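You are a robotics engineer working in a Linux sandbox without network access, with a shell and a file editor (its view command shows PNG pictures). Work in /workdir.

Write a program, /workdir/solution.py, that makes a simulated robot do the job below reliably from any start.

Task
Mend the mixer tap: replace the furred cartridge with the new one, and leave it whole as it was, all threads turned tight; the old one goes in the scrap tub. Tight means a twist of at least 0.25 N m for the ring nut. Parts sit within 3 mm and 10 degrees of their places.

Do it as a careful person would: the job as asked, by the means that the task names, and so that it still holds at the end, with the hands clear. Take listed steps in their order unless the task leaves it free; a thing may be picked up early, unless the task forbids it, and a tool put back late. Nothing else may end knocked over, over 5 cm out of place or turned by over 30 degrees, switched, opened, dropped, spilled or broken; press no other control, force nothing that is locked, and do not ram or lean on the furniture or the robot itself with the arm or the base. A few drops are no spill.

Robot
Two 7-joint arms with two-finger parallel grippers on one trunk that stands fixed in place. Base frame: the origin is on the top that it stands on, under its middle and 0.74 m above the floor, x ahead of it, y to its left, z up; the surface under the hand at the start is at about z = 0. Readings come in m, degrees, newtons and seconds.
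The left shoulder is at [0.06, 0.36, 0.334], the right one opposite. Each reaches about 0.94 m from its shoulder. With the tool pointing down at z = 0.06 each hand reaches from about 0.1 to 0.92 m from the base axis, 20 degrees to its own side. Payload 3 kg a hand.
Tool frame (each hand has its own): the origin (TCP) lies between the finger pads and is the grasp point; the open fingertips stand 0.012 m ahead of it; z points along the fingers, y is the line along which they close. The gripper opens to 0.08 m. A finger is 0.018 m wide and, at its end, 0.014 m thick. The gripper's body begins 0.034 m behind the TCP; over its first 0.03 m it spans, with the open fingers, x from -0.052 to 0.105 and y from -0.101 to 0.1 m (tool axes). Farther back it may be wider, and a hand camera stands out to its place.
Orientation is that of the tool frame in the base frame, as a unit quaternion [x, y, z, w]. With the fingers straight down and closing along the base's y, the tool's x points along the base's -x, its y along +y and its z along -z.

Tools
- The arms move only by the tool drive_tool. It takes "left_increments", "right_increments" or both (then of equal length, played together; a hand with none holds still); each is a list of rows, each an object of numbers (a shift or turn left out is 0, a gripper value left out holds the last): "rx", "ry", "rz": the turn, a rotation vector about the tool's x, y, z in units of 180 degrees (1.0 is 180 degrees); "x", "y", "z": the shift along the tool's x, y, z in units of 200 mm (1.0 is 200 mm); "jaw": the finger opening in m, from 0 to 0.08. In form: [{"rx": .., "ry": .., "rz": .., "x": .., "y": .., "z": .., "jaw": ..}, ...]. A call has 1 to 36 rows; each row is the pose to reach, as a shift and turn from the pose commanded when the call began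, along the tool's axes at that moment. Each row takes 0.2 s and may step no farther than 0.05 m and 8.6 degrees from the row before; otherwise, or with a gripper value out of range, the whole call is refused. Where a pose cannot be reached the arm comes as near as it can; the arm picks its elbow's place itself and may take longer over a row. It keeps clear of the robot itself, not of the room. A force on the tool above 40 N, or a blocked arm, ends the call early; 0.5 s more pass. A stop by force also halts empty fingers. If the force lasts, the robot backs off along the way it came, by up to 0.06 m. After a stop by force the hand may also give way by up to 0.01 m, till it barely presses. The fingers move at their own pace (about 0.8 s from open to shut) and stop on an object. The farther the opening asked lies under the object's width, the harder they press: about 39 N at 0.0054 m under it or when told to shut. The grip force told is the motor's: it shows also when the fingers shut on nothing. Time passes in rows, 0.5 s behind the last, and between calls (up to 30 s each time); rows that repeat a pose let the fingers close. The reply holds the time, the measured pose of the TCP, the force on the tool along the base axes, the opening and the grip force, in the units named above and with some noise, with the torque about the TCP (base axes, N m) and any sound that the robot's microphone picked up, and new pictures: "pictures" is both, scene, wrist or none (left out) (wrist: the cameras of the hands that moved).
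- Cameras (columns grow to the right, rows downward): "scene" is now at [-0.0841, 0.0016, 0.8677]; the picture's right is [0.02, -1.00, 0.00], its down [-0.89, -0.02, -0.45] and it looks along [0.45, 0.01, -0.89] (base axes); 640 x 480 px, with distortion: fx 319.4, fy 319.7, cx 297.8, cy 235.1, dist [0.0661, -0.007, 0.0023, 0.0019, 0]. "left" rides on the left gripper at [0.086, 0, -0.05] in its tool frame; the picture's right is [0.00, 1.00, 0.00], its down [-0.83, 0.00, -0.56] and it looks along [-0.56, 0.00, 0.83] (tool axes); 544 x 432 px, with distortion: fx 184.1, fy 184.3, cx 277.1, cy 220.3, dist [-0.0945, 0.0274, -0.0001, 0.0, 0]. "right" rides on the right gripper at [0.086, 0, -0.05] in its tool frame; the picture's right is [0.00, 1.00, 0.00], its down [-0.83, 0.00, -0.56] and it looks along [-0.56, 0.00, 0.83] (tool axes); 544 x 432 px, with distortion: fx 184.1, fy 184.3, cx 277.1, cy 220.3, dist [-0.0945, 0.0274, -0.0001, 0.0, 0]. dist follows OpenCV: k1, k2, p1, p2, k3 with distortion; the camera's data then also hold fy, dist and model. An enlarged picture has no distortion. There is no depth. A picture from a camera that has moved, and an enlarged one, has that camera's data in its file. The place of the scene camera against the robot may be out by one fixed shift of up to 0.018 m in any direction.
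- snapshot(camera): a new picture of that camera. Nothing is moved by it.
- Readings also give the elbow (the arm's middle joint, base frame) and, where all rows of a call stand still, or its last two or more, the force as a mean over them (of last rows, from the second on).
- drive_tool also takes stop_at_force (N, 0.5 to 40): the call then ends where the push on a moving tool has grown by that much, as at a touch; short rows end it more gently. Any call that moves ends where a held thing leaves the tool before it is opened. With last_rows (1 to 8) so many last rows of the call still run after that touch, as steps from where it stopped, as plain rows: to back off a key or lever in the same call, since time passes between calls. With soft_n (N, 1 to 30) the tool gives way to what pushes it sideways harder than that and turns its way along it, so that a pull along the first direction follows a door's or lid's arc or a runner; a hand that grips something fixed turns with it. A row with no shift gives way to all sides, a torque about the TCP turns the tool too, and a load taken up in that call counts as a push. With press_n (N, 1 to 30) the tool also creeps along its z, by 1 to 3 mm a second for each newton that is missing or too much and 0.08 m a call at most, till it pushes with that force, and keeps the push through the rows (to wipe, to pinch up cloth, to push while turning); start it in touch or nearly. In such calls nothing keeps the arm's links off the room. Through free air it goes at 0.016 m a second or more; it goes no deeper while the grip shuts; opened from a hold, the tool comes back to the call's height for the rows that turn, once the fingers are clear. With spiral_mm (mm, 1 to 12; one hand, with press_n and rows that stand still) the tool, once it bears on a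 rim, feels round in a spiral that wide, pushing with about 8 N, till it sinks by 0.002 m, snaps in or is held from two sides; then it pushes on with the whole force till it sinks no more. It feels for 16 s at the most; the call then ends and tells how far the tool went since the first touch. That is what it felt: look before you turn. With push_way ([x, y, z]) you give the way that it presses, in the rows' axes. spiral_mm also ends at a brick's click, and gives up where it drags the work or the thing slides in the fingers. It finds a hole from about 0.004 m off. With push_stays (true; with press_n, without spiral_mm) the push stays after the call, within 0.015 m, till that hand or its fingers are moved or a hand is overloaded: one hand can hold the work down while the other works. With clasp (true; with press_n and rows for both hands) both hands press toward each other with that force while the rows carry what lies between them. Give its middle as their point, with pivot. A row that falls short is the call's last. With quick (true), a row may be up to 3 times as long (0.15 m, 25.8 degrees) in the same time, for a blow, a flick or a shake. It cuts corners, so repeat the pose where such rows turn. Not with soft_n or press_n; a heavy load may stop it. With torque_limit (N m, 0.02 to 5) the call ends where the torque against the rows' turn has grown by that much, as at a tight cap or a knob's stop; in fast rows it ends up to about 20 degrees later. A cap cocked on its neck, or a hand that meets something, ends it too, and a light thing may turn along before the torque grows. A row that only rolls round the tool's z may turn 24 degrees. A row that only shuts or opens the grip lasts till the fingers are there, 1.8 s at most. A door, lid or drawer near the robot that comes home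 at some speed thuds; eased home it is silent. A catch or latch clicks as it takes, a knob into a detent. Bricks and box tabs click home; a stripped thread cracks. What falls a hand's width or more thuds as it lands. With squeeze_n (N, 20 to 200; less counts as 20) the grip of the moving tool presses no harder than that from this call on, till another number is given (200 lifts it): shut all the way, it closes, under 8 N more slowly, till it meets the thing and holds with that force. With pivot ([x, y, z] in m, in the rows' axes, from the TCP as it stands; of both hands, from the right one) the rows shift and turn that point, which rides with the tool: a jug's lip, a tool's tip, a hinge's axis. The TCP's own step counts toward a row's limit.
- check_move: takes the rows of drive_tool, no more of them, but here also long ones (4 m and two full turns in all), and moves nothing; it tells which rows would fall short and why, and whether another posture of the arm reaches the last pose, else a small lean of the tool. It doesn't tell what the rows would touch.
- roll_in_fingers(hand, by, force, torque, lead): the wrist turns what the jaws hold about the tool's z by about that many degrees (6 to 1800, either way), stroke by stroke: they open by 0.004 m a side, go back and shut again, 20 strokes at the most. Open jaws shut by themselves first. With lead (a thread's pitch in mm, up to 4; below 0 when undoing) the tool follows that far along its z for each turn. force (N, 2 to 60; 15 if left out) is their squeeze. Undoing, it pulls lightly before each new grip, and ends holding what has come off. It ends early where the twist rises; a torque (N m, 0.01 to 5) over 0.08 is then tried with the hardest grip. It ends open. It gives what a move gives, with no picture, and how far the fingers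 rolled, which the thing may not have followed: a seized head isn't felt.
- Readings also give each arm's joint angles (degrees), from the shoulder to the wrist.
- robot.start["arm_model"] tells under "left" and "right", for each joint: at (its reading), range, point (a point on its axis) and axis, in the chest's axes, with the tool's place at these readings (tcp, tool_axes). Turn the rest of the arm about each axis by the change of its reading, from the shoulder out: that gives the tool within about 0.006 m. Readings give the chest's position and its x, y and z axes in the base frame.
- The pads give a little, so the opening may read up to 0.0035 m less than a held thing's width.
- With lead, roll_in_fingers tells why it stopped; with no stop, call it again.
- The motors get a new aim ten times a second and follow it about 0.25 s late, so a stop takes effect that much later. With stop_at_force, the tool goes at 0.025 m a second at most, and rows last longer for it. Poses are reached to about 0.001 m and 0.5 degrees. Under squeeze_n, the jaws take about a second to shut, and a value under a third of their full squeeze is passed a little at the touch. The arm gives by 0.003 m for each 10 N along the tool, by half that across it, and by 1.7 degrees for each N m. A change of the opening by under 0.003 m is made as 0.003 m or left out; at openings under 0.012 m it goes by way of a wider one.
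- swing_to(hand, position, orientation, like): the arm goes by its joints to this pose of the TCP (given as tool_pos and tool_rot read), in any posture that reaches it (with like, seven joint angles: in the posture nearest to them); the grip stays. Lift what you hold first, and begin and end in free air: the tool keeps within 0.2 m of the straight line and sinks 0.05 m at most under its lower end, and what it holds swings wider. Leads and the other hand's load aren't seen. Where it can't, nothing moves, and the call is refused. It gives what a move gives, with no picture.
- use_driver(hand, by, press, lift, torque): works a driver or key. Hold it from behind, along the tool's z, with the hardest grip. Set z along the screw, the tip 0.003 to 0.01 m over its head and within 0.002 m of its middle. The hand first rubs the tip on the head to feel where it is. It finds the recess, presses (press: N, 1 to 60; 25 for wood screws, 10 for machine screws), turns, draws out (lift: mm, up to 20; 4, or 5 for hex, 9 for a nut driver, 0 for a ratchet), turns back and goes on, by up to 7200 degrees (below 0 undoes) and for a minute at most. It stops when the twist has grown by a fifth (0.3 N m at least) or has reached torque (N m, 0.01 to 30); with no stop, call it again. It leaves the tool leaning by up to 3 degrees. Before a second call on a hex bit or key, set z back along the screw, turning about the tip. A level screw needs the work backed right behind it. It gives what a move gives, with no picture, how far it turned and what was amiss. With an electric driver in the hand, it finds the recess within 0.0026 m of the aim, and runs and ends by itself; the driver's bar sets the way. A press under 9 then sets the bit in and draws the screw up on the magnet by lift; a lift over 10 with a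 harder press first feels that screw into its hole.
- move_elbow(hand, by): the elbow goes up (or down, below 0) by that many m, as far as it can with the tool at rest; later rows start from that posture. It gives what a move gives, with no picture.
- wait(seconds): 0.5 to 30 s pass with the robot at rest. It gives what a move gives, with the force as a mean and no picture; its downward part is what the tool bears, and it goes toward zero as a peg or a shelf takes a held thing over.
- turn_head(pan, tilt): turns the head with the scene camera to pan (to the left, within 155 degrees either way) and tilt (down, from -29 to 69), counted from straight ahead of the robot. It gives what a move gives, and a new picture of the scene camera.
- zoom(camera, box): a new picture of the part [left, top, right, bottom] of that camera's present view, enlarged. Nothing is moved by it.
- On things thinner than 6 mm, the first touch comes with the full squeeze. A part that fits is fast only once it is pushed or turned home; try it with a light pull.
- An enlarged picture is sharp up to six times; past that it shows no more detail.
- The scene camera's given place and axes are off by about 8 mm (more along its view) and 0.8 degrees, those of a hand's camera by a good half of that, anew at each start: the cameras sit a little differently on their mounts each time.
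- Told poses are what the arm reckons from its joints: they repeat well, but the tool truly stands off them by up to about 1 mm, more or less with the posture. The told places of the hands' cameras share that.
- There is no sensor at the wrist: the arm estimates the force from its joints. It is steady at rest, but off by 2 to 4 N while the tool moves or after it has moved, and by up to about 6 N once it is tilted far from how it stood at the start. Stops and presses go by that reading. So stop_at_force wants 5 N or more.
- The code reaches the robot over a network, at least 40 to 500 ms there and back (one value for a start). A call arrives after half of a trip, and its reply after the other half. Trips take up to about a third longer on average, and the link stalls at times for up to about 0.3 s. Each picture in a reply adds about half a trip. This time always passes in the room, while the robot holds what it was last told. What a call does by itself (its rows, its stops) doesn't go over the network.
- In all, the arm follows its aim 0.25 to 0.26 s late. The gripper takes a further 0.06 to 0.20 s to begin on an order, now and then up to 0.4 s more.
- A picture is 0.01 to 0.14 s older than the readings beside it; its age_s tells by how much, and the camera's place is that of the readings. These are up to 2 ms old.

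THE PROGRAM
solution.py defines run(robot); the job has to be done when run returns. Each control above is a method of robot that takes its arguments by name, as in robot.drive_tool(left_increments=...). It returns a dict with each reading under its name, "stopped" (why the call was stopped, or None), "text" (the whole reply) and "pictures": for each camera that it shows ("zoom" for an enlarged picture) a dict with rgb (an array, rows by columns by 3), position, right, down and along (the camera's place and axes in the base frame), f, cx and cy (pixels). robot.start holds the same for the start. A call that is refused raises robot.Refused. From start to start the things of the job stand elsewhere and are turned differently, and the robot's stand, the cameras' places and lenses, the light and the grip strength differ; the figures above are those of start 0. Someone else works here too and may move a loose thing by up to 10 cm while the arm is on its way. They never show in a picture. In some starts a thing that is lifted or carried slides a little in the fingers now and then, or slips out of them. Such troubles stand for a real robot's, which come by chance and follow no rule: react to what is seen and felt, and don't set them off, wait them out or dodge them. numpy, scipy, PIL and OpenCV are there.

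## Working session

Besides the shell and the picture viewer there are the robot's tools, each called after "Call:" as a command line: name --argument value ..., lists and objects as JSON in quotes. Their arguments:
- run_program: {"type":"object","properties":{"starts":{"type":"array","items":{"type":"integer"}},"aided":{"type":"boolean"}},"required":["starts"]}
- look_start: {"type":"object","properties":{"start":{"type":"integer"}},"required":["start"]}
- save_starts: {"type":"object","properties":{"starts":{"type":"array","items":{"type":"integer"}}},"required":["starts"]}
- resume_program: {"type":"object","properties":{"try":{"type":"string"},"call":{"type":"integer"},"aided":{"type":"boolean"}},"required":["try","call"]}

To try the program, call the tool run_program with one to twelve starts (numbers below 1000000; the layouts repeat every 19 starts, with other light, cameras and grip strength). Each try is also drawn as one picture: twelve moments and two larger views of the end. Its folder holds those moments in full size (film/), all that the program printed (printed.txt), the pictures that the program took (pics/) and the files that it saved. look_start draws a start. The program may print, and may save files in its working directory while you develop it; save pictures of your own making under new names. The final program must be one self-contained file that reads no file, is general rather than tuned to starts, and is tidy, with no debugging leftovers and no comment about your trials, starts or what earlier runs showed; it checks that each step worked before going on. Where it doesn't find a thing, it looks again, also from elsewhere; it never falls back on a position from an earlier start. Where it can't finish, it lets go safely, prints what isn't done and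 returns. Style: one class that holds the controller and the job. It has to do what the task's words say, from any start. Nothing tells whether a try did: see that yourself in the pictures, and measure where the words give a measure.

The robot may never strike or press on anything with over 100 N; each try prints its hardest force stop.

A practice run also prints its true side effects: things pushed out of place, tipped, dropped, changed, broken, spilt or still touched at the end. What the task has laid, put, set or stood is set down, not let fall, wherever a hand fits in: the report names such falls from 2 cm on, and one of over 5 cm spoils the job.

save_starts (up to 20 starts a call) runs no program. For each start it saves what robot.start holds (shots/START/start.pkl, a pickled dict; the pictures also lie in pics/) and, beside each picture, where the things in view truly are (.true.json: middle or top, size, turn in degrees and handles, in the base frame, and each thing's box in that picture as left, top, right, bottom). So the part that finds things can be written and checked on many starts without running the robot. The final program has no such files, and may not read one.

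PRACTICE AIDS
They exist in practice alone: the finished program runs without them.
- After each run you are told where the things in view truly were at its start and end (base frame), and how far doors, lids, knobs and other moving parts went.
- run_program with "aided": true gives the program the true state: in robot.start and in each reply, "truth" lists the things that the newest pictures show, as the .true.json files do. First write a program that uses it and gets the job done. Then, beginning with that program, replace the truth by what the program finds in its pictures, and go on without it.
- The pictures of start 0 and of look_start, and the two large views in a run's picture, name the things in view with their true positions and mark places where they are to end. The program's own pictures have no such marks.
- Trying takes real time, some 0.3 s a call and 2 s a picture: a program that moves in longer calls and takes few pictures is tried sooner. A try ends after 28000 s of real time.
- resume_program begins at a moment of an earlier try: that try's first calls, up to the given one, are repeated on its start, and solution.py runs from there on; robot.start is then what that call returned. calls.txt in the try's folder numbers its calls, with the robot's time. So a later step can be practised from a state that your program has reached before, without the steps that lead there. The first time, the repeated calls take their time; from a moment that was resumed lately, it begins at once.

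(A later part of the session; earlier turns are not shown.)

```bash
cd /workdir; sed -n 520,1000p src/tap.py
```

```text
    fits = [refine(pictures, name, fit[1] @ frame(yaw=spin), freedoms) for spin in range(0, 360, 15)]
    return max(fits, key=lambda fit: fit[0] + 0.3 * lug_fit(pictures[0], name, fit[1]))


def identify(pictures, name, point, reach):
    """The score and place of a part that rests on the top at about a point, in the attitude that explains most edges."""
    shifts = grid(span(reach, 0.003), span(reach, 0.003), [0])
    fits = [search(pictures, name, places, shifts, LEVEL, 12) for places in rests(name, point)]
    return with_lug(pictures, name, max(fits, key=lambda fit: (fit[0] - 0.27) * len(contours(pictures[0], name, fit[1])[0])))


def propped(pictures, name, fit):
    """The score and place of a part that may lean on something, sought round its fit at rest."""
    shifts = grid(span(0.009, 0.003), span(0.009, 0.003), span(0.016, 0.004) + 0.012)
    for _ in range(2):
        places = [turned(name, fit[1], turn) for turn in grid(span(45, 9), span(45, 9), [0])]
        places += [fit[1] @ frame(yaw=spin) for spin in range(0, PARTS[name]['period'], 6)]
        fit = best_of([search(pictures, name, places, shifts, FREE, 8), refine(pictures, name, fit[1], FREE)], fit)
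    return with_lug(pictures, name, fit)


# ---------------------------------------------------------------- the job

class TapMender:
    """Strips the tap, swaps the cartridge and builds the tap up again. A step that fails raises RuntimeError."""

    def __init__(self, robot):
        self.robot = robot
        self.now = dict(robot.start)
        self.aim = self.at = None       # the commanded tool frame and pose
        self.mount = MOUNT              # the hand camera in the tool frame
        self.lens = self.table = None   # a plain picture of the hand camera, and the table's colour in it
        self.bare = np.zeros(CELLS.shape[:2], bool)
        self.where = {}                 # places of the things that stand somewhere
        self.lost = {}                  # last known points of the parts that are not where they were
        self.on_tap = ['old cartridge'] + COVERS
        self.held = self.grasp = self.grasp_seen = None
        self.held_width = 0.0
        self.taken_at = SHOULDER        # where the held part was taken
        self.tried = []                 # grasp poses that have failed
        self.way_back = []              # poses that lead back from where the arm was last stopped
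        self.snapped = False
        self.resync()

    # ---- readings and motion

    def ask(self, control, **arguments):
        try:
            reply = getattr(self.robot, control)(**arguments)
        except self.robot.Refused as refusal:
            raise RuntimeError(f'{control} was refused: {refusal}') from refusal
        self.now.update({key: value for key, value in reply.items() if key.startswith(('right_', 'left_'))})
        self.snapped |= 'snap' in reply['text'].partition('heard:')[2]
        return reply

    def tool(self, hand='right'):
        return nudge(self.now[hand + '_tool_pos'], Rotation.from_quat(self.now[hand + '_tool_rot']).as_rotvec())

    def resync(self):
        self.aim = self.tool()
        self.at = pose_of(self.aim, bearing(self.aim[:3, 3]) + 14 - self.now['right_joint angles'][6])

    def drive(self, *goals, step=0.03, turn=8.0, rest=0, jaw=None, **how):
        """Moves through the goals; tells whether a stop that was asked for ended the move."""
        poses = between(self.at, goals, step, turn)
        poses += poses[-1:] * rest
        while poses:
            count = 1
            while count < min(36, len(poses)) and abs(poses[count][3] - self.at[3]) < 165:
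                count += 1
            start, batch, poses = self.at, poses[:count], poses[count:]
            reply = self.ask('drive_tool', right_increments=increments(self.aim, batch, jaw), **how)
            short = 'out of reach' in reply['text']
            if "on the row's line" in reply['text']:
                self.at = np.r_[batch[-1][:2], self.tool()[2, 3], batch[-1][3:]]
                self.aim = tool_frame(self.at)
            elif reply['stopped'] or short:
                self.resync()
            else:
                self.at, self.aim = batch[-1], tool_frame(batch[-1])
            self.feel_hold(reply)
            if short or (reply['stopped'] and not how):
                passed = np.linalg.norm((np.array(batch) - self.at) * [1, 1, 1, 0.004, 0.004], axis=1).argmin()
                self.way_back = [start, *batch][passed::-1][:4]
                raise RuntimeError('the arm was stopped on its way: ' + (reply['stopped'] or 'out of reach'))
            if reply['stopped']:
                return True
        return False

    def feel_hold(self, reply):
        name = self.held
        if name and ('left the tool' in reply['text'] or self.now['right_gripper_width'] < 0.6 * self.held_width):
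            self.held, self.lost[name] = None, self.tool()[:3, 3]
            self.ask('wait', seconds=2)
            self.resync()
            raise RuntimeError(f'the {name} slipped out of the fingers')

    def jaws(self, opening, rest=0):
        self.ask('drive_tool', right_increments=[{'jaw': float(opening)}] * (1 + rest))
        return self.now['right_gripper_width']

    def settle(self):
        """Takes out what the tool still stands off its commanded place."""
        goal = self.at
        for _ in range(3):
            error = self.tool()[:3, 3] - goal[:3]
            if np.linalg.norm(error[:2]) < 0.0004 and abs(error[2]) < 0.001:
                break
            self.aim[:3, 3] += 0.7 * error
            self.drive(goal, rest=1)

    def raise_elbow(self):
        """Brings the elbow back over the line from shoulder to hand, from which turning the hand swings it."""
        if abs(within(frame([*SHOULDER, 0], bearing(self.at)), self.now['right_elbow'])[1]) > 0.07:
            goal = self.at
            reply = self.ask('move_elbow', hand='right', by=0.2)
            self.resync()
            self.feel_hold(reply)
            self.drive(goal)

    def follow(self, way, jaw=None):
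        self.drive(*way[:-1], jaw=jaw)
        self.raise_elbow()
        self.drive(way[-1], rest=1)

    def descend(self, pose, near, force, step):
        """Goes straight down toward a pose till the tool bears; tells whether it got as near as asked."""
        for _ in range(6):
            before = self.tool()[2, 3]
            self.drive(raised(pose, -0.003), step=step, stop_at_force=force)
            if self.tool()[2, 3] - pose[2] < near:
                return True
            if before - self.tool()[2, 3] < 0.0007:
                break
        return False

    def reaches(self, goals):
        poses = between(self.at, goals, 1.0, 60)
        poses = poses[::-(len(poses) // 36 + 1)][::-1]
        return 'every row is in reach' in self.ask('check_move', right_increments=increments(self.aim, poses))['text']

    def park_left(self):
        start = self.tool('left')
        here = np.r_[start[:3, 3], yaw_of(start), 0]
        goal = np.array([0.36, 0.86, max(here[2], 0.48), 60, 0])
        poses = between(here, [np.r_[here[:2], goal[2], here[3:]], goal], 0.04, 8)
        self.ask('drive_tool', left_increments=increments(start, poses))

    # ---- keeping clear

    def boxes(self, skip=()):
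        boxes = []
        for name, place in self.where.items():
            if name not in skip:
                boxes += [(place, box) for box in FIXTURES[name]] if name in FIXTURES else [box_round(name, place)]
        return boxes

    def spacing(self, points, skip=()):
        """How far the points lie beside and over each thing's boxes (below 0: within)."""
        beside, over = [np.ones(points.shape[:-1])], [np.ones(points.shape[:-1])]
        for place, (x0, x1, y0, y1, _, top) in self.boxes(skip):
            x, y, z = np.moveaxis(within(place, points), -1, 0)
            x, y = np.maximum(x0 - x, x - x1), np.maximum(y0 - y, y - y1)
            beside.append(np.hypot(x.clip(0), y.clip(0)) + np.maximum(x, y).clip(None, 0))
            over.append(z - top)
        return np.array(beside), np.array(over)

    def hand_points(self, pose, jaw, laden=False):
        fingers = [(x, side * (jaw / 2 + out), z) for x in (-0.009, 0, 0.009) for side in (-1, 1)
                   for out, z in ((0, 0.012), (0.007, 0.012), (0.014, 0.012), (0.02, -0.005), (0.027, -0.02))]
        load = apply(self.grasp, outline(self.held)) if laden and self.held else np.zeros((0, 3))
        hand = tool_frame(pose)
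        return np.r_[apply(hand, np.r_[fingers, BODY, load]), apply(frame(apply(hand, (0, 0, -0.15)), bearing(pose)), FOREARM)]

    def gap(self, pose, jaw, skip=()):
        """The least distance of the hand from the things."""
        beside, over = self.spacing(self.hand_points(pose, jaw), skip)
        return (np.hypot(beside.clip(0), over.clip(0)) + np.maximum(beside, over).clip(None, 0)).min()

    def route(self, goal, then=()):
        """A way to the goal that passes over all things, or None. A load is carried as low as they allow."""
        for via in ([], [np.r_[0.38, -0.08, self.at[2:4], 0], np.r_[0.38, -0.08, goal[2:4], 0]]):
            way = np.array([self.at, *between(self.at, [*via, goal], 0.03, 8)])
            jaw = self.now['right_gripper_width'] if self.held else 0.08
            points = np.array([self.hand_points(pose, jaw, laden=True) for pose in way])
            beside, over = self.spacing(points)
            lift = np.where(beside < 0.02, 0.012 - over, -1).max((0, 2))
            lift = np.maximum(lift, (0.045 if self.held else 0.09) - points[..., 2].min(1))
            heights = ndimage.maximum_filter1d(way[:, 2] + (lift if self.held else lift.clip(0)), 3)
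            way[:, 2] = np.minimum(np.maximum.accumulate(heights), np.maximum.accumulate(heights[::-1])[::-1])
            if way[:, 2].max() < 0.55 and self.reaches([*way, goal, *then]):
                return [*way, goal]
        return None

    def travel(self, goal, jaw=None):
        way = self.route(goal)
        if way is None:
            raise RuntimeError(f'there is no free way to {np.round(goal[:3], 3)}')
        self.follow(way, jaw)

    def support(self, points):
        """The height of the level top under the points: the tap's block, the tub's floor or the table."""
        on_block = (abs(within(self.where['tap'], points)[..., :2]) < (0.05, 0.065)).all(-1)
        in_tub = (abs(within(self.where['tub'], points)[..., :2]) < 0.058).all(-1)
        return np.where(on_block, 0.035, np.where(in_tub, 0.004, 0.0))

    def table_top(self):
        """Each cell's distance from the edge of the table, as far as that has been seen."""
        patches, count = ndimage.label(ndimage.binary_opening(self.bare, iterations=2))
        top = np.zeros(self.bare.shape, np.uint8)
        if count:
            largest = patches == np.bincount(patches.ravel())[1:].argmax() + 1
            cv2.fillConvexPoly(top, cv2.convexHull(cv2.findNonZero(largest.astype(np.uint8))), 1)
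        return ndimage.distance_transform_edt(top) * CELL

    def place_wall(self):
        """Takes the wall to stand right behind the leaflet, or behind the farthest table top that has been seen."""
        seen = CELLS[self.table_top() > 0][:, 0]
        self.where['wall'] = frame((seen.max(initial=self.where['leaflet'][0, 3] + 0.1), 0, 0))

    # ---- seeing

    def picture(self, shot):
        return dict(as_picture(shot, self.tool() @ self.mount), table=self.table, tool=self.tool(), tap=self.where['tap'])

    def wide(self):
        self.lens = self.ask('snapshot', camera='right')['pictures']['right']
        if self.table is None:
            self.table = table_colour(self.picture(self.lens))
        return self.picture(self.lens)

    def close(self, point, half):
        """An enlarged picture of what lies within half of a point."""
        whole = self.picture(self.lens)
        size = np.array(whole['rgb'].shape[1::-1])
        reach = np.minimum(max(half * scale_at(whole, frame(point)), 36) * size / size[1], size / 2)
        middle = np.clip(project(whole, point), reach, size - reach)
        box = [int(edge) for edge in (*(middle - reach), *(middle + reach))]
        return self.picture(self.ask('zoom', camera='right', box=box)['pictures']['zoom'])

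    def close_up(self, name, place, margin=0.015):
        centre = centre_of(name, place)
        return self.close(centre, min(np.linalg.norm(apply(place, outline(name)) - centre, axis=1).max(), 0.05) + margin)

    def look_from(self, poses):
        """Brings the empty hand to the first of the poses that is free; tells whether there was one."""
        for pose in poses:
            way = at_ease(pose) and self.gap(pose, 0.08) > 0.025 and self.route(pose)
            if way:
                self.follow(way, 0.08)
                return True
        return False

    def look_down(self, point, height, leans=(0, 15, 30)):
        """Brings the camera over a point; tells whether it could."""
        yaws = sorted(bearing(point) + np.arange(-60, 181, 30), key=lambda yaw: abs(yaw - self.at[3]))
        offsets = ((rise, yaw, lean, apply(tool_frame([0, 0, 0, yaw, lean]), self.mount[:3, 3]))
                   for rise, lean, yaw in grid((0, 0.05, 0.1), leans, yaws))
        return self.look_from(np.r_[np.r_[point[:2], height + rise] - offset, yaw, lean] for rise, yaw, lean, offset in offsets)

    def look_aslant(self, point):
        """Moves the camera from over a point to where it sees that from one side; tells whether it could."""
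        shifts = apply(frame(yaw=self.at[3]), [(-0.09, 0, 0), (0, 0.09, 0), (0, -0.09, 0), (-0.05, 0.05, 0), (-0.05, -0.05, 0)])
        return self.look_from(pose for pose in self.at + np.pad(shifts, ((0, 0), (0, 2)))
                              if self.in_view(as_picture(self.lens, tool_frame(pose) @ self.mount), point[None])[0])

    def in_view(self, picture, points):
        """Which points the picture shows, with no known thing, nor the hand, in front of them."""
        eye, (width, height) = picture['camera'][:3, 3], picture['rgb'].shape[1::-1]
        pixels = project(picture, points)
        shown = ((pixels > 8) & (pixels < (width - 8, 0.59 * height))).all(-1) & (np.linalg.norm(points - eye, axis=-1) < 0.6)
        load = [box_round(self.held, self.tool() @ self.grasp)] if self.held else []
        for place, box in self.boxes(['wall']) + load:
            start, end = within(place, points[shown]), within(place, eye)
            sides = np.reshape(box, (3, 2)).T + [(-0.008, -0.008, -0.008), (0.008, 0.008, 0.002)]
            cross = (sides[:, None] - start) / (end - start + 1e-12)
            shown[shown] = cross.min(0).max(1).clip(0) > cross.max(0).min(1).clip(None, 1)
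        return shown

    def watch(self):
        """Looks round from where the hand is: notes the bare table, and the loose things that have been moved."""
        picture = self.wide()
        score, tub = spot(picture, 'tub', self.where['tub'][:3, 3], (0.12, 0.12))
        if score > 0.8:
            self.where['tub'] = tub
        for name in [name for name in PARTS if name in self.where and name not in self.on_tap]:
            points = apply(self.where[name], model(name)[2][0][1])
            if sample(tones(picture)['bare'], project(picture, points)).mean() > 0.75:
                self.lose(name)
        shown = self.in_view(picture, CELLS)
        self.bare[shown] = sample(tones(picture)['bare'], project(picture, CELLS[shown])) > 0.5
        self.place_wall()
        return picture

    def lose(self, name):
        self.lost[name] = centre_of(name, self.where.pop(name))
        if name in self.on_tap:
            self.on_tap.remove(name)

    def suspects(self, picture, name):
        """The points of a picture at which something unknown lies, the likeliest for the part first."""
        tops = self.support(CELLS)
        points = CELLS + (tops[..., None] + 0.008) * [0, 0, 1]
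        seen = {tone: sample(fit, project(picture, points)) for tone, fit in tones(picture).items()}
        odd = 1 - np.select([tops > 0.02, tops > 0], [seen['wood'], seen['grey']], seen['bare'])
        clear_of_robot = np.all([np.linalg.norm(CELLS[..., :2] - foot, axis=-1) > radius
                                 for foot, radius in (((0, 0), 0.09), (SHOULDER, 0.13), (LEFT_SHOULDER, 0.13))], 0)
        odd *= self.in_view(picture, points) & clear_of_robot & (self.table_top() > 0.01)
        size = PARTS[name]['width'] / 3 / CELL
        odd = ndimage.gaussian_filter(odd * (0.15 + seen[SHAPES[name][0][0]]), size)
        peaks = (odd == ndimage.maximum_filter(odd, 9)) & (odd > 0.06)
        points = points[peaks] - [0, 0, 0.008]
        likely = odd[peaks] / (1 + (np.linalg.norm(points[:, :2] - self.lost[name][:2], axis=1) / 0.25) ** 2)
        return points[np.argsort(-likely)[:4]]

    def inspect(self, name, point, expected=None):
        """Looks closely at a point and notes the part's place if it lies there; returns the pictures that show it."""
        if not self.look_down(point, point[2] + PARTS[name]['height'] + 0.13):
            return []
        middle, half = point + [0, 0, 0.012], 0.1 if name == 'handle' else PARTS[name]['height'] / 2 + 0.04
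        pictures = [self.close(middle, half)]
        fit = None if expected is None else with_lug(pictures, name, refine(pictures, name, expected, LEVEL))
        if fit is None or fit[0] < SURE:
            anew = identify(pictures, name, point, 0.018)
            if anew[0] > FAINT and self.look_aslant(middle):
                pictures.append(self.close(middle, half))
                anew = identify(pictures, name, point, 0.018)
            if anew[0] > FAINT:
                anew = propped(pictures, name, anew) if anew[0] < SURE else best_of([refine(pictures, name, anew[1], FREE)], anew)
            fit = anew if anew[0] > GOOD or fit is None else fit
        if fit[0] < (GOOD if expected is None else FAIR):
            return []
        self.where[name] = fit[1]
        self.lost.pop(name, None)
        return pictures

    def find(self, name):
        """Finds a loose part, first where it was and then from one outlook after the other."""
        if name in self.where:
            place = self.where.pop(name)
            self.lost[name] = centre_of(name, place)
            pictures = self.inspect(name, self.under(name, place), place)
            if pictures:
                return pictures
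        last = self.lost[name]
        if last[2] > 0.1 and np.linalg.norm(within(self.where['tap'], last)[:2]) < 0.05 and self.find_on_tap(name):
            return []
        for regions in self.hiding_places(name):
            for place in self.sift(name, regions, FAINT):
                pictures = self.inspect(name, self.under(name, place))
                if pictures:
                    return pictures
        raise RuntimeError(f'the {name} is nowhere to be seen')

    def hiding_places(self, name):
        """Goes from one outlook to the next, and last to the tub; yields the regions in view where the part may be."""
        last = self.lost[name][:2]
        outlooks = sorted(OUTLOOKS, key=lambda outlook: np.linalg.norm(outlook - last))
        for outlook, height in [(last, 0.33)] + [(outlook, 0.4) for outlook in outlooks]:
            if self.look_down(outlook, height, (20, 30, 0)):
                yield [(point, 0.06 if name == 'handle' else 0.03) for point in self.suspects(self.watch(), name)]
        floor = self.where['tub'][:3, 3] + [0, 0, 0.004]
        if self.look_down(floor, 0.22):
            yield [(floor, 0.048)]

    def sift(self, name, regions, least):
        """Enlarges each region (point, reach); returns the places at which the part may lie, best first."""
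        fits = []
        for point, reach in regions:
            picture = self.close(point + [0, 0, 0.01], reach + PARTS[name]['height'] / 2 + 0.02)
            fits.append(identify([picture], name, point, reach))
            if fits[-1][0] > SURE:
                break
        return [place for score, place in sorted(fits, key=lambda fit: -fit[0]) if score > least]

    def under(self, name, place):
        centre = centre_of(name, place)
        return np.r_[centre[:2], self.support(centre)]

    def find_on_tap(self, name):
        """Looks at the tap from two sides and notes the part's place if it rests there, seated or not."""
        seat, pictures = self.seat(name), []
        height = max(PARTS[name]['seat'] + PARTS[name]['height'], 0.174) + 0.05
        for yaw in sorted((0, 90), key=lambda yaw: abs(yaw - self.at[3])):
            self.travel(np.r_[seat[:2, 3], height, yaw_of(seat) + yaw, 0], 0.08)
            pictures.append(self.close_up(name, seat, 0.025))
        fit = refine(pictures, name, seat, FREE[[0, 1, 2, 5]])
        places = [seat @ frame(yaw=yaw) for yaw in range(0, PARTS[name]['period'] or 1, 10)]
        shifts = grid(span(0.009, 0.003), span(0.009, 0.003), np.arange(0, 0.05, 0.003))
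        score, place = best_of([search(pictures, name, places, shifts, FREE, 8)], fit)
        if score > GOOD:
            self.where[name] = place
            self.on_tap.append(name)
            del self.lost[name]
        return score > GOOD

    def look(self, name, earlier=()):
        """Measures a part anew from where the hand is; tells whether it lies about where it was."""
        place = self.where[name]
        pictures = [self.close_up(name, place)]
        shifts = grid(span(0.009, 0.003), span(0.009, 0.003), [0])
        score, seen = best_of([search(pictures, name, [place], shifts, LEVEL, 3)], refine(pictures, name, place, LEVEL))
        if earlier and score > FAINT:
            joint = refine([*pictures, *earlier], name, seen, FREE[[0, 1, 2, 5]])
            score, seen = joint if joint[0] > min(score, GOOD) else (score, seen)
        if score > FAIR:
            self.where[name] = seen
        else:
            self.lose(name)
        return score > FAIR

    def see_grasp(self, reach):
        """The score and place in the tool frame of the held part, sought within reach of where it was last seen."""
        name, tool = self.held, self.tool()
        place = tool @ self.grasp_seen
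        pictures = [self.close_up(name, place)]
        x, y, z = tool[:3, :3].T
        freedoms = [(*x, 0, 0, 0), (*y, 0, 0, 0), (*z, 0, 0, 0), (0, 0, 0, *y)]
        spins = [0]
        if PARTS[name]['period'] == 360:
            freedoms, spins = freedoms + [(0, 0, 0, *place[:3, 2])], span(1600 * reach, 10)
        places = [turned(name, place, pitch * y) @ frame(yaw=spin) for pitch in span(2000 * reach, 8) for spin in spins]
        shifts = grid(span(reach, 0.003), span(reach, 0.003)) @ [x, z]
        freedoms = np.array(freedoms)
        score, place = best_of([search(pictures, name, places, shifts, freedoms)], refine(pictures, name, place, freedoms))
        return score, np.linalg.inv(tool) @ place

    def check_grasp(self):
        """Follows the held part if it has slid in the fingers; returns by how far, or None if it does not show."""
        score, seen = self.see_grasp(0.012)
        if score < FAIR:
            return None
        camera = dict(camera=self.mount, focal=0.1, middle=0, dist=None)
        before, after = (project(camera, apply(grasp, outline(self.held))) for grasp in (self.grasp_seen, seen))
        slid = np.linalg.norm(after - before, axis=1).mean()
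        if slid < 0.0005:
            return 0
        self.grasp, self.grasp_seen = seen @ np.linalg.inv(self.grasp_seen) @ self.grasp, seen
        return slid

    # ---- taking and setting down

    def seat(self, name):
        return self.where['tap'] @ frame((0, 0, PARTS[name]['seat']))

    def opening(self, name):
        return min(0.08, PARTS[name]['width'] + 0.024)

    def hover(self, name, place, pose):
        """The pose over a grasp at which the fingers are clear of the part."""
        top = apply(place, outline(name))[:, 2].max()
        return raised(pose, max(top - pose[2], 0) + 0.04)

    def grasp_pose(self, name, place, turn, lean):
        """The pose for taking a part, turned from across its axis, with the fingertips just clear of what it rests on."""
        tilt = tilt_of(place)
        yaw = np.degrees(np.arctan2(place[1, 2], place[0, 2])) if 8 < tilt < 172 else yaw_of(place)
        by_ends = abs(np.sin(np.radians(tilt)) * np.sin(np.radians(turn))) > 0.72
        level = PARTS[name]['height'] / 2 if by_ends else PARTS[name]['grip' if tilt < 40 else 'waist']
        hand = tool_frame([*apply(place, (0, 0, level)), yaw + turn, lean])
        lowest = apply(place, outline(name))[:, 2].min()
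        return raised(pose_of(hand), max(0, lowest + 0.001 - apply(hand, FINGERTIPS)[:, 2].min()))

    def grasps(self, name, ignored=()):
        """The ways to take a part, as (cost, turn, lean, opening), the best first."""
        place, options = self.where[name], []
        tilt = tilt_of(place)
        turns = range(-180, 180, 90 if name == 'adapter' and not 8 < tilt < 172 else 15)
        if name == 'handle' and tilt > 172:
            turns = [90, -90]
        skip = [*ignored, *(self.on_tap + ['tap'] if name in self.on_tap else [name])]
        for turn, lean in grid(turns, (0, 15, 30, 45) if tilt <= 8 else (-30, -15, 0, 15, 30, 45)):
            pose = self.grasp_pose(name, place, turn, lean)
            if not at_ease(pose):
                continue
            grasp = np.linalg.inv(tool_frame(pose)) @ place
            x, y, z = apply(grasp, model(name)[1][:, 0]).T
            breadth = 2 * abs(y[(abs(x) < 0.011) & (z < 0.0125)]).max(initial=0)
            askew = abs(wrap(np.degrees(np.arccos(np.clip(grasp[1, 2], -1, 1))), 90))
            failed = sum(np.linalg.norm((pose - other) * [1, 1, 1, 0.001, 0.001]) < 0.012 for other in self.tried)
            cost = abs(turn) / 3 * (tilt <= 8) + 2 * abs(lean) + askew ** 2 / 2 + 500 * failed
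```

```bash
cd /workdir; sed -n 1000,1480p src/tap.py; cat src/drop.py; cat dev/mk.py; cat dev/ev.sh dev/sh.sh
```

```text
            cost = abs(turn) / 3 * (tilt <= 8) + 2 * abs(lean) + askew ** 2 / 2 + 500 * failed
            cost += landing(name, squeezed(name, grasp)[0])[3]
            for opening, extra in ((min(breadth + 0.024, 0.08), 0), (breadth + 0.008, 40)) if breadth < 0.072 else ():
                gap = self.gap(pose, opening, skip)
                if gap > 0:
                    options.append((cost + extra + 2000 * max(0, 0.025 - gap) + 1e5 * max(0, 0.006 - gap), turn, lean, opening))
        return sorted(options)

    def in_the_way(self, name, options):
        """The loose part, if any, that can be moved and bars a much better grasp of a part than the options."""
        def least(choices):
            return choices[0][0] if choices else np.inf

        for other in PARTS if least(options) > 400 else ():
            loose = other != name and other in self.where and other not in self.on_tap
            if loose and least(self.grasps(name, [other])) + 350 < least(options) and least(self.grasps(other)) < 400:
                return other
        return None

    def plan_grasp(self, name, options, serves):
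        """The best of the options that is in reach and the way to it; one that serves for what comes next, if any."""
        place = self.where[name]
        for choosy in (True, False):
            for cost, turn, lean, opening in options:
                pose = self.grasp_pose(name, place, turn, lean)
                grasp = np.linalg.inv(tool_frame(pose)) @ place
                if not choosy or cost < options[0][0] + 300 and serves(name, grasp) is not None:
                    way = self.route(self.hover(name, place, pose), [pose])
                    if way:
                        self.tried.append(pose)
                        return turn, lean, opening, way
        raise RuntimeError(f'the fingers cannot get at the {name}')

    def pick(self, name, serves=lambda name, grasp: True):
        """Takes a part and lifts it clear, off the tap as well."""
        pictures = [] if name in self.on_tap else self.find(name)
        options = self.grasps(name)
        other = self.in_the_way(name, options)
        if other:
            self.pick(other)
            self.park()
            pictures, options = self.find(name), self.grasps(name)
        turn, lean, opening, way = self.plan_grasp(name, options, serves)
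        self.follow(way, opening)
        if not self.look(name, pictures):
            raise RuntimeError(f'the {name} is no longer where it was')
        place = self.where[name]
        if name in self.on_tap and np.linalg.norm(within(self.seat(name), place[:3, 3])) < 0.002:
            place = self.seat(name)
        pose = self.grasp_pose(name, place, turn, lean)
        self.drive(np.r_[pose[:2], self.at[2], pose[3:]])
        self.settle()
        if self.drive(pose, step=0.005, stop_at_force=10) and not self.descend(raised(pose, 0.003), -0.002, 10, 0.002):
            raise RuntimeError(f'the fingers met something over the {name}')
        self.settle()
        self.held_width = self.jaws(0, 1)
        grasp, width = squeezed(name, np.linalg.inv(self.tool()) @ place)
        if abs(self.held_width - width) > 0.003:
            raise RuntimeError(f'the fingers did not close on the {name}')
        if name == 'nut' and name in self.on_tap:
            self.unscrew()
        self.held, self.grasp, self.grasp_seen, self.taken_at, self.tried = name, grasp, grasp, pose[:2], []
        del self.where[name]
        if name in self.on_tap:
            self.on_tap.remove(name)
        score, seen = self.see_grasp(0)
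        if score > GOOD:
            self.grasp_seen = seen
        self.drive(raised(self.at, 0.012), step=0.003)
        self.rise()

    def rise(self):
        """Lifts the hand straight up till it and its load are over all that is near."""
        points = self.hand_points(self.at, self.now['right_gripper_width'], laden=True)
        beside, over = self.spacing(points)
        lift = max(np.where(beside < 0.005, 0.015 - over, 0).max(), 0.03 - points[:, 2].min())
        if lift > 0.001:
            self.drive(raised(self.at, min(lift, 0.12)), step=0.01)

    def release(self):
        """Opens the fingers as far as there is room and lifts them clear."""
        name, self.held = self.held, None
        place = self.tool() @ self.grasp
        roomy = self.gap(self.at, self.opening(name), self.on_tap + ['tap'] * (name in self.on_tap)) > 0.003
        self.jaws(self.opening(name) if roomy else PARTS[name]['width'] + 0.008, 1)
        self.where[name] = place
        self.drive(self.hover(name, place, self.at), step=0.012, rest=1)

    def free_spots(self):
        """Poses for setting the held part down on bare table, near the tap and well clear of all else, best first."""
        name, tap = self.held, self.where['tap']
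        lean, height, lacking, _ = landing(name, self.grasp)
        standing = not lacking and abs(lean) < 35
        clear = ndimage.distance_transform_edt(self.bare) * CELL + 0.008
        reach = np.linalg.norm(CELLS[..., :2] - SHOULDER, axis=-1)
        usable = (self.table_top() > 0.07) & (clear > 0.03) & (abs(reach - 0.51) < 0.21) & (self.support(CELLS) == 0)
        usable &= (np.linalg.norm(CELLS[..., :2], axis=-1) > 0.2) & (np.linalg.norm(CELLS[..., :2] - LEFT_SHOULDER, axis=-1) > 0.29)
        points = CELLS[::3, ::3][usable[::3, ::3]]
        trips = tap[:3, 3] + np.linspace(0.2, 1, 9)[:, None, None] * (points - tap[:3, 3])
        crossing = self.spacing(trips, ['tap', *self.on_tap])[0].min((0, 1)) < 0.045
        options, wanted = [], 0.05 if standing and PARTS[name] is not CARTRIDGE else 0.14
        for turn in (0, 30, -30, 60, -60, 90, 120, 150, 180):
            yaw = turn + (yaw_of(tap) - yaw_of(tool_frame([0, 0, 0, 0, lean]) @ self.grasp) if standing else 0)
            edge = points[:, None] + apply(tool_frame([0, 0, 0, yaw, lean]) @ self.grasp, outline(name))
            cells = np.moveaxis((edge - CELLS[0, 0])[..., :2] / CELL, -1, 0)
            room = np.minimum(self.spacing(edge)[0].min(0), ndimage.map_coordinates(clear, cells, order=1)).min(1)
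            costs = np.linalg.norm(points - tap[:3, 3], axis=1) + 10 * (wanted - room).clip(0) + 0.1 * crossing + abs(turn) / 1500
            options += [(cost, *point[:2], yaw) for cost, point in zip(costs[room > 0.015], points[room > 0.015])]
        offered = [self.taken_at] * 2
        for _, x, y, yaw in sorted(options):
            if (np.linalg.norm(np.array(offered) - (x, y), axis=1) < 0.04).sum() < 2:
                pose = pose_of(tool_frame([x, y, height, yaw, lean]))
                upright = np.r_[x, y, PARTS[name]['grip'], pose[3], 0]
                margins = [(self.opening(name), [], 0.007), (0.08, ['tub'] + COVERS, 0.025), (0.08, ['tub', 'tap', *PARTS], 0.06)]
                if all(at_ease(hand) and self.gap(hand, jaw, skip) > least for hand in (pose, upright) for jaw, skip, least in margins):
                    offered.append((x, y))
                    yield pose

    def tub_poses(self, name, grasp):
        """Poses for laying a part in the tub, with their best first."""
        lean, height, _, _ = landing(name, grasp)
        tub = self.where['tub']
        for x, y in sorted(grid(span(0.02, 0.02), span(0.02, 0.02)), key=np.linalg.norm):
            for turn in (0, 30, -30, 60, -60, 90, 120, 150):
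                hand = tool_frame([0, 0, height + 0.004, bearing(tub[:3, 3]) + turn, lean])
                hand[:2, 3] = (apply(tub, (x, y, 0)) - centre_of(name, hand @ grasp))[:2]
                pose = pose_of(hand)
                inside = abs(within(tub, apply(hand @ grasp, outline(name)))[:, :2]).max() < 0.048
                if inside and at_ease(pose) and self.gap(pose, self.opening(name), [name]) > 0.008:
                    yield pose

    def tub_pose(self, name, grasp):
        return next(self.tub_poses(name, grasp), None)

    def set_down(self, poses):
        """Carries the held part to the best of the poses in reach, lowers it till it bears and lets go; tells whether it could."""
        name = self.held
        for _ in range(4):
            self.look_round()
            pose, way = next(((pose, way) for pose, _ in zip(poses(), range(40))
                              if (way := self.route(raised(pose, 0.045), [pose, raised(pose, 0.11)]))), (None, None))
            if way is None:
                break
            self.follow(way)
            tub = self.where['tub'][:3, 3]
            slid = self.check_grasp()
            if name == 'old cartridge':
                self.watch()
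            if (slid or 0) > 0.002 or np.linalg.norm(self.where['tub'][:3, 3] - tub) > 0.012:
                continue
            self.drive(raised(pose, 0.006), step=0.005, stop_at_force=12)
            if self.descend(pose, 0.025 if slid is None else 0.004 + slid, 7, 0.001):
                self.release()
                return True
            self.rise()
        return False

    def look_round(self):
        """Watches, and takes up the new cartridge's place again if it was moved, as it is tall enough to be hit."""
        picture = self.watch()
        if 'new cartridge' in self.lost:
            points = self.suspects(picture, 'new cartridge')[:2]
            for place in self.sift('new cartridge', [(point, 0.03) for point in points], FAIR)[:1]:
                self.where['new cartridge'] = place
                del self.lost['new cartridge']

    def park(self):
        """Sets the held part on the table and looks where it has come to rest."""
        name = self.held
        if not self.set_down(self.free_spots):
            raise RuntimeError(f'there is no place to set the {name} down')
        if tilt_of(self.where[name]) > 3:
            self.find(name)
        else:
            self.where[name][2, 3] = 0
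            self.look(name)

    # ---- the ring nut

    def nut_pose(self, height, turn):
        """The pose for turning the nut, with the hand's yaw counted from its bearing."""
        axis = self.where['tap'][:3, 3]
        return np.r_[axis[:2], height, bearing(axis) + turn, 0]

    def regrip(self, pose):
        self.jaws(0.062)
        self.drive(pose)
        self.raise_elbow()
        if abs(self.jaws(0, 1) - PARTS['nut']['width']) > 0.003:
            raise RuntimeError('the fingers did not close on the nut')

    def unscrew(self):
        """Turns the nut back, stroke by stroke, till a light pull lifts it."""
        height = self.at[2]
        for _ in range(16):
            self.regrip(self.nut_pose(height, -20))
            height = min(height + 0.0015 * 135 / 360, PARTS['nut']['seat'] + 0.021)
            self.drive(self.nut_pose(height, 115))
            if not self.drive(self.nut_pose(height + 0.006, 115), step=0.002, stop_at_force=8):
                return
            self.drive(self.nut_pose(height, 115))
        raise RuntimeError('the nut does not come off')

    def screw(self):
        """Turns the nut on till it has borne well over the twist that counts as tight in two strokes running."""
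        lowest = PARTS['nut']['seat'] + PARTS['nut']['grip'] - 0.0005
        height, was_tight = lowest + 0.0045, False
        for _ in range(22):
            self.regrip(self.nut_pose(height, 115))
            height = max(height - 0.0015 * 135 / 360, lowest)
            tight = self.drive(self.nut_pose(height - 0.001, -20), turn=6, torque_limit=0.3) and self.tighten() > 0.33
            if tight and was_tight:
                return
            was_tight = tight
        raise RuntimeError('the nut does not turn tight')

    def tighten(self):
        """Turns on in small steps; returns the twist that the nut bore, which goes as the fingers open."""
        twists = []
        while len(twists) < 16 and max(twists, default=0) < 0.65:
            self.drive(self.at - [0, 0, 0, 2, 0], rest=2)
            twists.append(self.now['right_moment'][2])
        self.jaws(0.062, 2)
        return np.mean(sorted(twists)[-2:]) - self.now['right_moment'][2]

    # ---- fitting

    def seat_pose(self, name, grasp):
        """The pose that puts a part, so held, on its seat; None if the grasp does not serve for that."""
        x, _, z = grasp[:3, 3]
        if tilt_of(grasp) < 175 or abs(x) > 0.005 or not -0.004 < z - PARTS[name]['grip'] < 0.005:
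            return None
        for yaw in sorted(range(-180, 180, PARTS[name]['period'] or 30), key=abs) if PARTS[name]['period'] < 360 else [0]:
            pose = pose_of(self.seat(name) @ frame(yaw=yaw) @ np.linalg.inv(grasp))
            if at_ease(pose) and self.gap(pose, self.opening(name), ['tap', name, *self.on_tap]) > 0.02:
                return pose
        return None

    def press(self, height):
        """Pushes straight down, firmly enough to send a push fit home at that height of the tool, and eases off."""
        if not self.drive(raised(self.at, height - self.at[2] - 0.021), step=0.001, stop_at_force=30):
            self.drive(raised(self.at, self.tool()[2, 3] - self.at[2]), step=0.005)

    def push_home(self, name):
        """Presses on a part's top with the fingertips, which stand astride its hole."""
        place, top = self.where[name], PARTS[name]['height'] + 0.012
        pose = np.r_[place[:2, 3], place[2, 3] + top, self.at[3], 0]
        self.drive(raised(pose, 0.03), rest=1, jaw={'dome': 0.034, 'ring': 0.014}.get(name, 0.002))
        self.settle()
        self.drive(raised(pose, 0.002), step=0.005, stop_at_force=12)
        self.press(PARTS[name]['seat'] + top)
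        self.drive(raised(pose, 0.03), step=0.01)

    def insert(self):
        """Brings the held part over the tap, lowers it onto its seat and presses it home; tells whether it could."""
        name = self.held
        top = max([0.135] + [PARTS[below]['seat'] + PARTS[below]['height'] for below in self.on_tap])
        over = top - PARTS[name]['seat']
        self.look_round()
        for _ in range(3):
            pose = self.seat_pose(name, self.grasp)
            way = pose is not None and self.route(raised(pose, over + 0.012), [pose])
            if not way:
                return False
            self.follow(way)
            slid = self.check_grasp()
            if not slid:
                break
        if slid != 0:
            return False
        self.drive(raised(pose, over + 0.004), step=0.005)
        self.settle()
        self.snapped = False
        if not self.descend(pose, PARTS[name]['proud'], 10, 0.002):
            self.drive(self.at, rest=8, press_n=12, spiral_mm=3)
            self.drive(raised(self.at, 0.006), rest=1)
            self.resync()
            if not self.descend(np.r_[self.at[:2], pose[2:]], PARTS[name]['proud'], 10, 0.002):
                raise RuntimeError(f'the {name} does not go onto its seat')
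        if name != 'nut' and (name != 'ring' or self.tool()[2, 3] > pose[2] + 0.001):
            self.press(pose[2])
        self.on_tap.append(name)
        return True

    def seated(self, name):
        """Whether the part just put on the tap sits as it should. One that is proud or has not snapped gets a push."""
        for pushed in (False, True):
            self.lose(name)
            if not self.find_on_tap(name):
                return False
            error, period = np.linalg.inv(self.seat(name)) @ self.where[name], PARTS[name]['period']
            turn = wrap(yaw_of(error), period) if period else 0
            if np.hypot(*error[:2, 3]) > 0.0025 or max(abs(turn), tilt_of(error)) > 9:
                return False
            home = abs(error[2, 3]) < 0.0013
            if pushed or name == 'nut' or home and (self.snapped or name not in ('dome', 'handle')):
                return home
            self.push_home(name)

    # ---- the steps; each tells whether it is done

    def survey(self):
        """Finds the leaflet, the tub and the tap with the scene camera, the arms out of its view."""
        self.park_left()
        self.drive(np.r_[self.at[:2], max(self.at[2], 0.4), self.at[3:]], [0.5, -0.45, 0.42, 0, 0], jaw=0.08)
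        regions = {'leaflet': ((0.6, 0, 0), 0.75), 'tub': ((0.33, 0, 0), 0.7), 'tap': ((0.35, 0, 0), 0.55)}
        for pan in (None, 15, -15, 0):
            reply = self.ask('snapshot', camera='scene') if pan is None else self.ask('turn_head', pan=pan, tilt=60)
            picture = as_picture(reply['pictures']['scene'])
            picture['table'] = table_colour(picture)
            for name, (centre, least) in regions.items():
                score, place = spot(picture, name, centre, (0.25, 0.42))
                if score > least:
                    self.where[name] = place
            if all(name in self.where for name in regions):
                self.where.update({name: self.seat(name) for name in self.on_tap})
                self.place_wall()
                return True
        raise RuntimeError('not in view: ' + ', '.join(name for name in regions if name not in self.where))

    def calibrate(self):
        """Measures the handle from several sides, which gives both the tap's place and the hand camera's mount."""
        marks = np.array([(-0.04, 0, 0.031), (-0.02, 0, 0.031), (0.02, 0, 0.031), (0, 0.02, 0.031), (0, -0.02, 0.031)])
        views = []

        def unpack(values):
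            return MOUNT @ nudge(values[:3], values[3:6]), frame([*values[6:8], PARTS['handle']['seat']], values[8])

        def misfit(values):
            mount, handle = unpack(values)
            errors = [(project(dict(picture, camera=picture['tool'] @ mount), apply(handle, marks)) - pixels).ravel()
                      / scale_at(picture, handle) for picture, pixels in views]
            return np.concatenate(errors + [values[:3] / 30, values[3:6] / 50]) * 1000

        self.look_down(OUTLOOKS[1], 0.4, (20,))
        self.wide()
        for ahead, height, yaw in ((0, 0.28, 0), (0, 0.22, 0), (0.06, 0.23, 0), (0, 0.22, 90), (0.06, 0.23, 90), (0, 0.22, 180), (0, 0.27, 180)):
            handle = self.seat('handle')
            goal = pose_of(tool_frame([*apply(handle @ frame(yaw=yaw), (ahead, 0, 0))[:2], height, yaw_of(handle) + yaw, 0]))
            way = self.gap(goal, 0.08, self.on_tap) > 0.02 and self.route(goal)
            if not way:
                continue
            self.follow(way)
            reach = 0.021 if views else 0.045
            picture = self.close(apply(handle, (-0.01, 0, 0.031)), reach + 0.025)
            places = [handle @ frame(yaw=turn) for turn in span(0 if views else 15, 5)]
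            score, seen = search([picture], 'handle', places, grid(span(reach, 0.003), span(reach, 0.003), span(0.012, 0.012)), FREE[[0, 1, 2, 5]])
            if score < GOOD:
                continue
            views.append((picture, project(picture, apply(seen, marks))))
            fit = least_squares(misfit, np.r_[np.zeros(6), seen[:2, 3], yaw_of(seen)], loss='soft_l1', f_scale=0.3, x_scale='jac')
            self.mount, handle = unpack(fit.x)
            shift = frame(np.r_[handle[:2, 3] - self.where['tap'][:2, 3], 0])
            self.where.update(leaflet=shift @ self.where['leaflet'], tub=shift @ self.where['tub'])
            self.where['tap'] = frame([*handle[:2, 3], 0], yaw_of(handle))
            self.where.update({name: self.seat(name) for name in self.on_tap})
        return len(views) >= 5 and fit.fun.std() < 0.7

    def take_stock(self):
        """Maps the bare table and finds the new cartridge."""
        self.lost['new cartridge'] = self.where['tap'][:3, 3]
        for outlook in OUTLOOKS[3::-1]:
            if self.look_down(outlook, 0.4, (20, 30, 0)):
                self.look_round()
        if 'new cartridge' in self.lost:
            self.find('new cartridge')
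        return True

    def take_off(self, name):
        if name in self.lost:
            self.find(name)
        if not self.held and not self.stands(name):
            self.pick(name)
        if self.held:
            self.park()
        return self.stands(name)

    def stands(self, name):
        return name in self.where and tilt_of(self.where[name]) < 4 and abs(self.where[name][2, 3]) < 0.002

    def scrap(self, name):
        if self.held not in (None, name):
            self.park()
        if name in self.lost:
            self.find(name)
        if not self.held and not self.in_tub(name):
            self.pick(name, self.tub_pose)
        if self.held and self.set_down(lambda: self.tub_poses(name, self.grasp)):
            self.watch()
            if name in self.where:
                self.look(name)
        elif self.held:
            self.park()
        return self.in_tub(name)

    def in_tub(self, name):
        return name in self.where and (within(self.where['tub'], apply(self.where[name], outline(name)))[:, :2] ** 2).max() < 0.062 ** 2

    def put_on(self, name):
        if not self.held:
            if name in self.lost:
                self.find(name)
            self.pick(name, self.seat_pose)
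            if self.insert():
                if name == 'nut':
                    self.held, self.where[name] = None, self.seat(name) @ frame((0, 0, 0.0045))
                    self.screw()
                    self.rise()
                else:
                    self.release()
                return self.seated(name)
        self.park()
        return False

    def withdraw(self):
        self.drive(raised(self.at, 0.06), jaw=0.08)
        return True

    # ---- the whole

    def recover(self):
        """Gets the hand into free air after a step has failed."""
        self.resync()
        if not self.held:
            self.jaws(min(0.08, self.now['right_gripper_width'] + 0.014), 1)
        way, self.way_back = self.way_back, []
        self.drive(*way)
        self.rise()

    def persist(self, step, *arguments):
        """Repeats a step till it is done, from whatever state the last attempt has left."""
        failures, trouble = 0, RuntimeError('it did not come right')
        for _ in range(16):
            try:
                if failures:
                    self.recover()
                if step(*arguments):
                    return
            except RuntimeError as error:
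                print(f'Trying again: {error}.')
                failures, trouble = failures + 1, error
                if failures == 8:
                    break
        raise trouble

    def let_go(self):
        """Sets down what the hand holds, on a free spot or else right where it is, and lifts the hand clear."""
        try:
            self.recover()
            if self.held:
                self.set_down(self.free_spots)
        except RuntimeError:
            self.resync()
        try:
            if self.held:
                self.descend(np.r_[self.at[:2], 0.012, self.at[3:]], 0.002, 7, 0.003)
                self.release()
            self.withdraw()
        except RuntimeError as error:
            print(f'The hand may not be clear: {error}.')

    def mend(self):
        steps = [('survey the table', self.survey), ('measure the tap', self.calibrate), ('find the new cartridge', self.take_stock)]
        steps += [(f'take off the {name}', self.take_off, name) for name in reversed(COVERS)]
        steps += [('scrap the old cartridge', self.scrap, 'old cartridge')]
        steps += [(f'fit the {name}', self.put_on, name) for name in ['new cartridge'] + COVERS]
        steps += [('draw the hand clear', self.withdraw)]
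        for index, (label, *step) in enumerate(steps):
            try:
                self.persist(*step)
            except RuntimeError as error:
                self.let_go()
                print(f'Could not {label}: {error}. Not done: {", ".join(later[0] for later in steps[index:])}.')
                return
        print('The tap is whole again with the new cartridge in it, and the old one is in the tub.')


def run(robot):
    TapMender(robot).mend()
CAP=3200
class Dropper(Dev):
    plan=None
    def follow(self,way,jaw=None):
        if self.plan is None:
            self.rng=np.random.default_rng(int(abs(self.robot.start['right_tool_pos'][0])*1e4)+SEED)
            allp=[(n,'set_down') for n in ['old cartridge']+COVERS]+[(n,'insert') for n in ['new cartridge']+COVERS]
            self.plan=[allp[i] for i in self.rng.choice(len(allp),4,replace=False)]; print('PLAN',self.plan)
        key=next(((self.held,t) for t in self.tag if (self.held,t) in self.plan),None)
        if key:
            self.plan.remove(key)
            k=int(len(way)*self.rng.uniform(.1,.8))
            self.drive(*way[:k+1])
            p=self.at.copy(); lean=self.rng.choice([0,12,-12,20]); q=raised(p,.012)+[0,0,0,0,lean]
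            if lean and self.gap(q,.08)>.01 and self.reaches([q]): self.drive(q)
            nxt=between(self.at,way[k+1:],.03,8)[:3] or [self.at]
            held=self.held; self.held=None; self.drive(*nxt,jaw=.08); self.jaws(0,1); self.held=held
            self.say('  DROPPED',key,self.at)
            self.feel_hold({'text':''})
        super().follow(way,jaw)
SEED=0
def run(robot):
    a=Dropper(robot); t=time.time()
    try: a.mend()
    except Exception: print(traceback.format_exc())
    finally: finish(a,t)
"""mk.py [overlay.py] [run step_index]  -> solution.py = tap + dev + (state) + overlay"""
import sys,pickle,base64,zlib
src=open('src/tap.py').read()+open('src/dev.py').read()
args=sys.argv[1:]
ov=[a for a in args if a.endswith('.py')]; args=[a for a in args if not a.endswith('.py')]
if args:
    S=pickle.load(open('runs/%s/states.pkl'%args[0],'rb'))
    if len(args)==1:
        for i,s in enumerate(S): print(i,s['call'],s['step'])
        sys.exit()
    s=S[int(args[1])]; print('resume at call',s['call'],s['step'])
    src+='\nimport base64,zlib\nSAVED=pickle.loads(zlib.decompress(base64.b64decode(%r)))\nSAVED_STEP=%r\nSAVED_CALL=%d\n'%(base64.b64encode(zlib.compress(s['state'])).decode(),s['step'],s['call'])
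    src+='''
def restored(robot,cls=None,exact=True):
    a=(cls or Dev)(robot)
    for k,v in SAVED.items():
        if exact or k not in ('at','aim'): setattr(a,k,v)
    a.calls=SAVED_CALL; a.wide(); return a
def run(robot):
    a=restored(robot); t=time.time(); go=[False]; P=a.persist
    def persist(step,*args):
        go[0]|=(step.__name__,*args)==SAVED_STEP
        if go[0]: P(step,*args)
    a.persist=persist
    try: a.mend()
    except Exception: print(traceback.format_exc())
    finally: finish(a,t)
'''
for o in ov: src+='\n'+open(o).read()
open('solution.py','w').write(src)
#!/bin/bash
# ev.sh RUN : events of each start
for d in /workdir/runs/$1_*; do echo "== $(basename $d) $(grep -a STEP $d/log.txt | tail -1 | cut -c1-12)"; grep -ah "Trying\|SLID\|DROPPED\|NOT SEATED\|PUSH HOME\|left the tool\|Could not\|Error\|SHIFTED\|POSTURE\|time cap" $d/log.txt | cut -c1-${2:-130}; done
#!/bin/bash
# sh.sh run [pattern-from]  : log with check_move lines squeezed
python3 - "$@" <<'PY'
import sys,re,glob
t=open(glob.glob('/workdir/runs/%s/log.txt'%sys.argv[1])[0]).read().split('\n')
go=len(sys.argv)<3; n=0; last=''; out=[]
for l in t:
    if not go and re.search(sys.argv[2],l): go=True
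    if not go or l.startswith('....'): continue
    if 'check_move' in l:
        n+=1; last=re.sub(r'right hand would fall short: |another posture.*','',l); continue
    if n: out.append('   [%d x] %s'%(n,last[:150])); n=0
    out.append(l[:190])
print('\n'.join(out[:int(sys.argv[3]) if len(sys.argv)>3 else 400]))
PY
```

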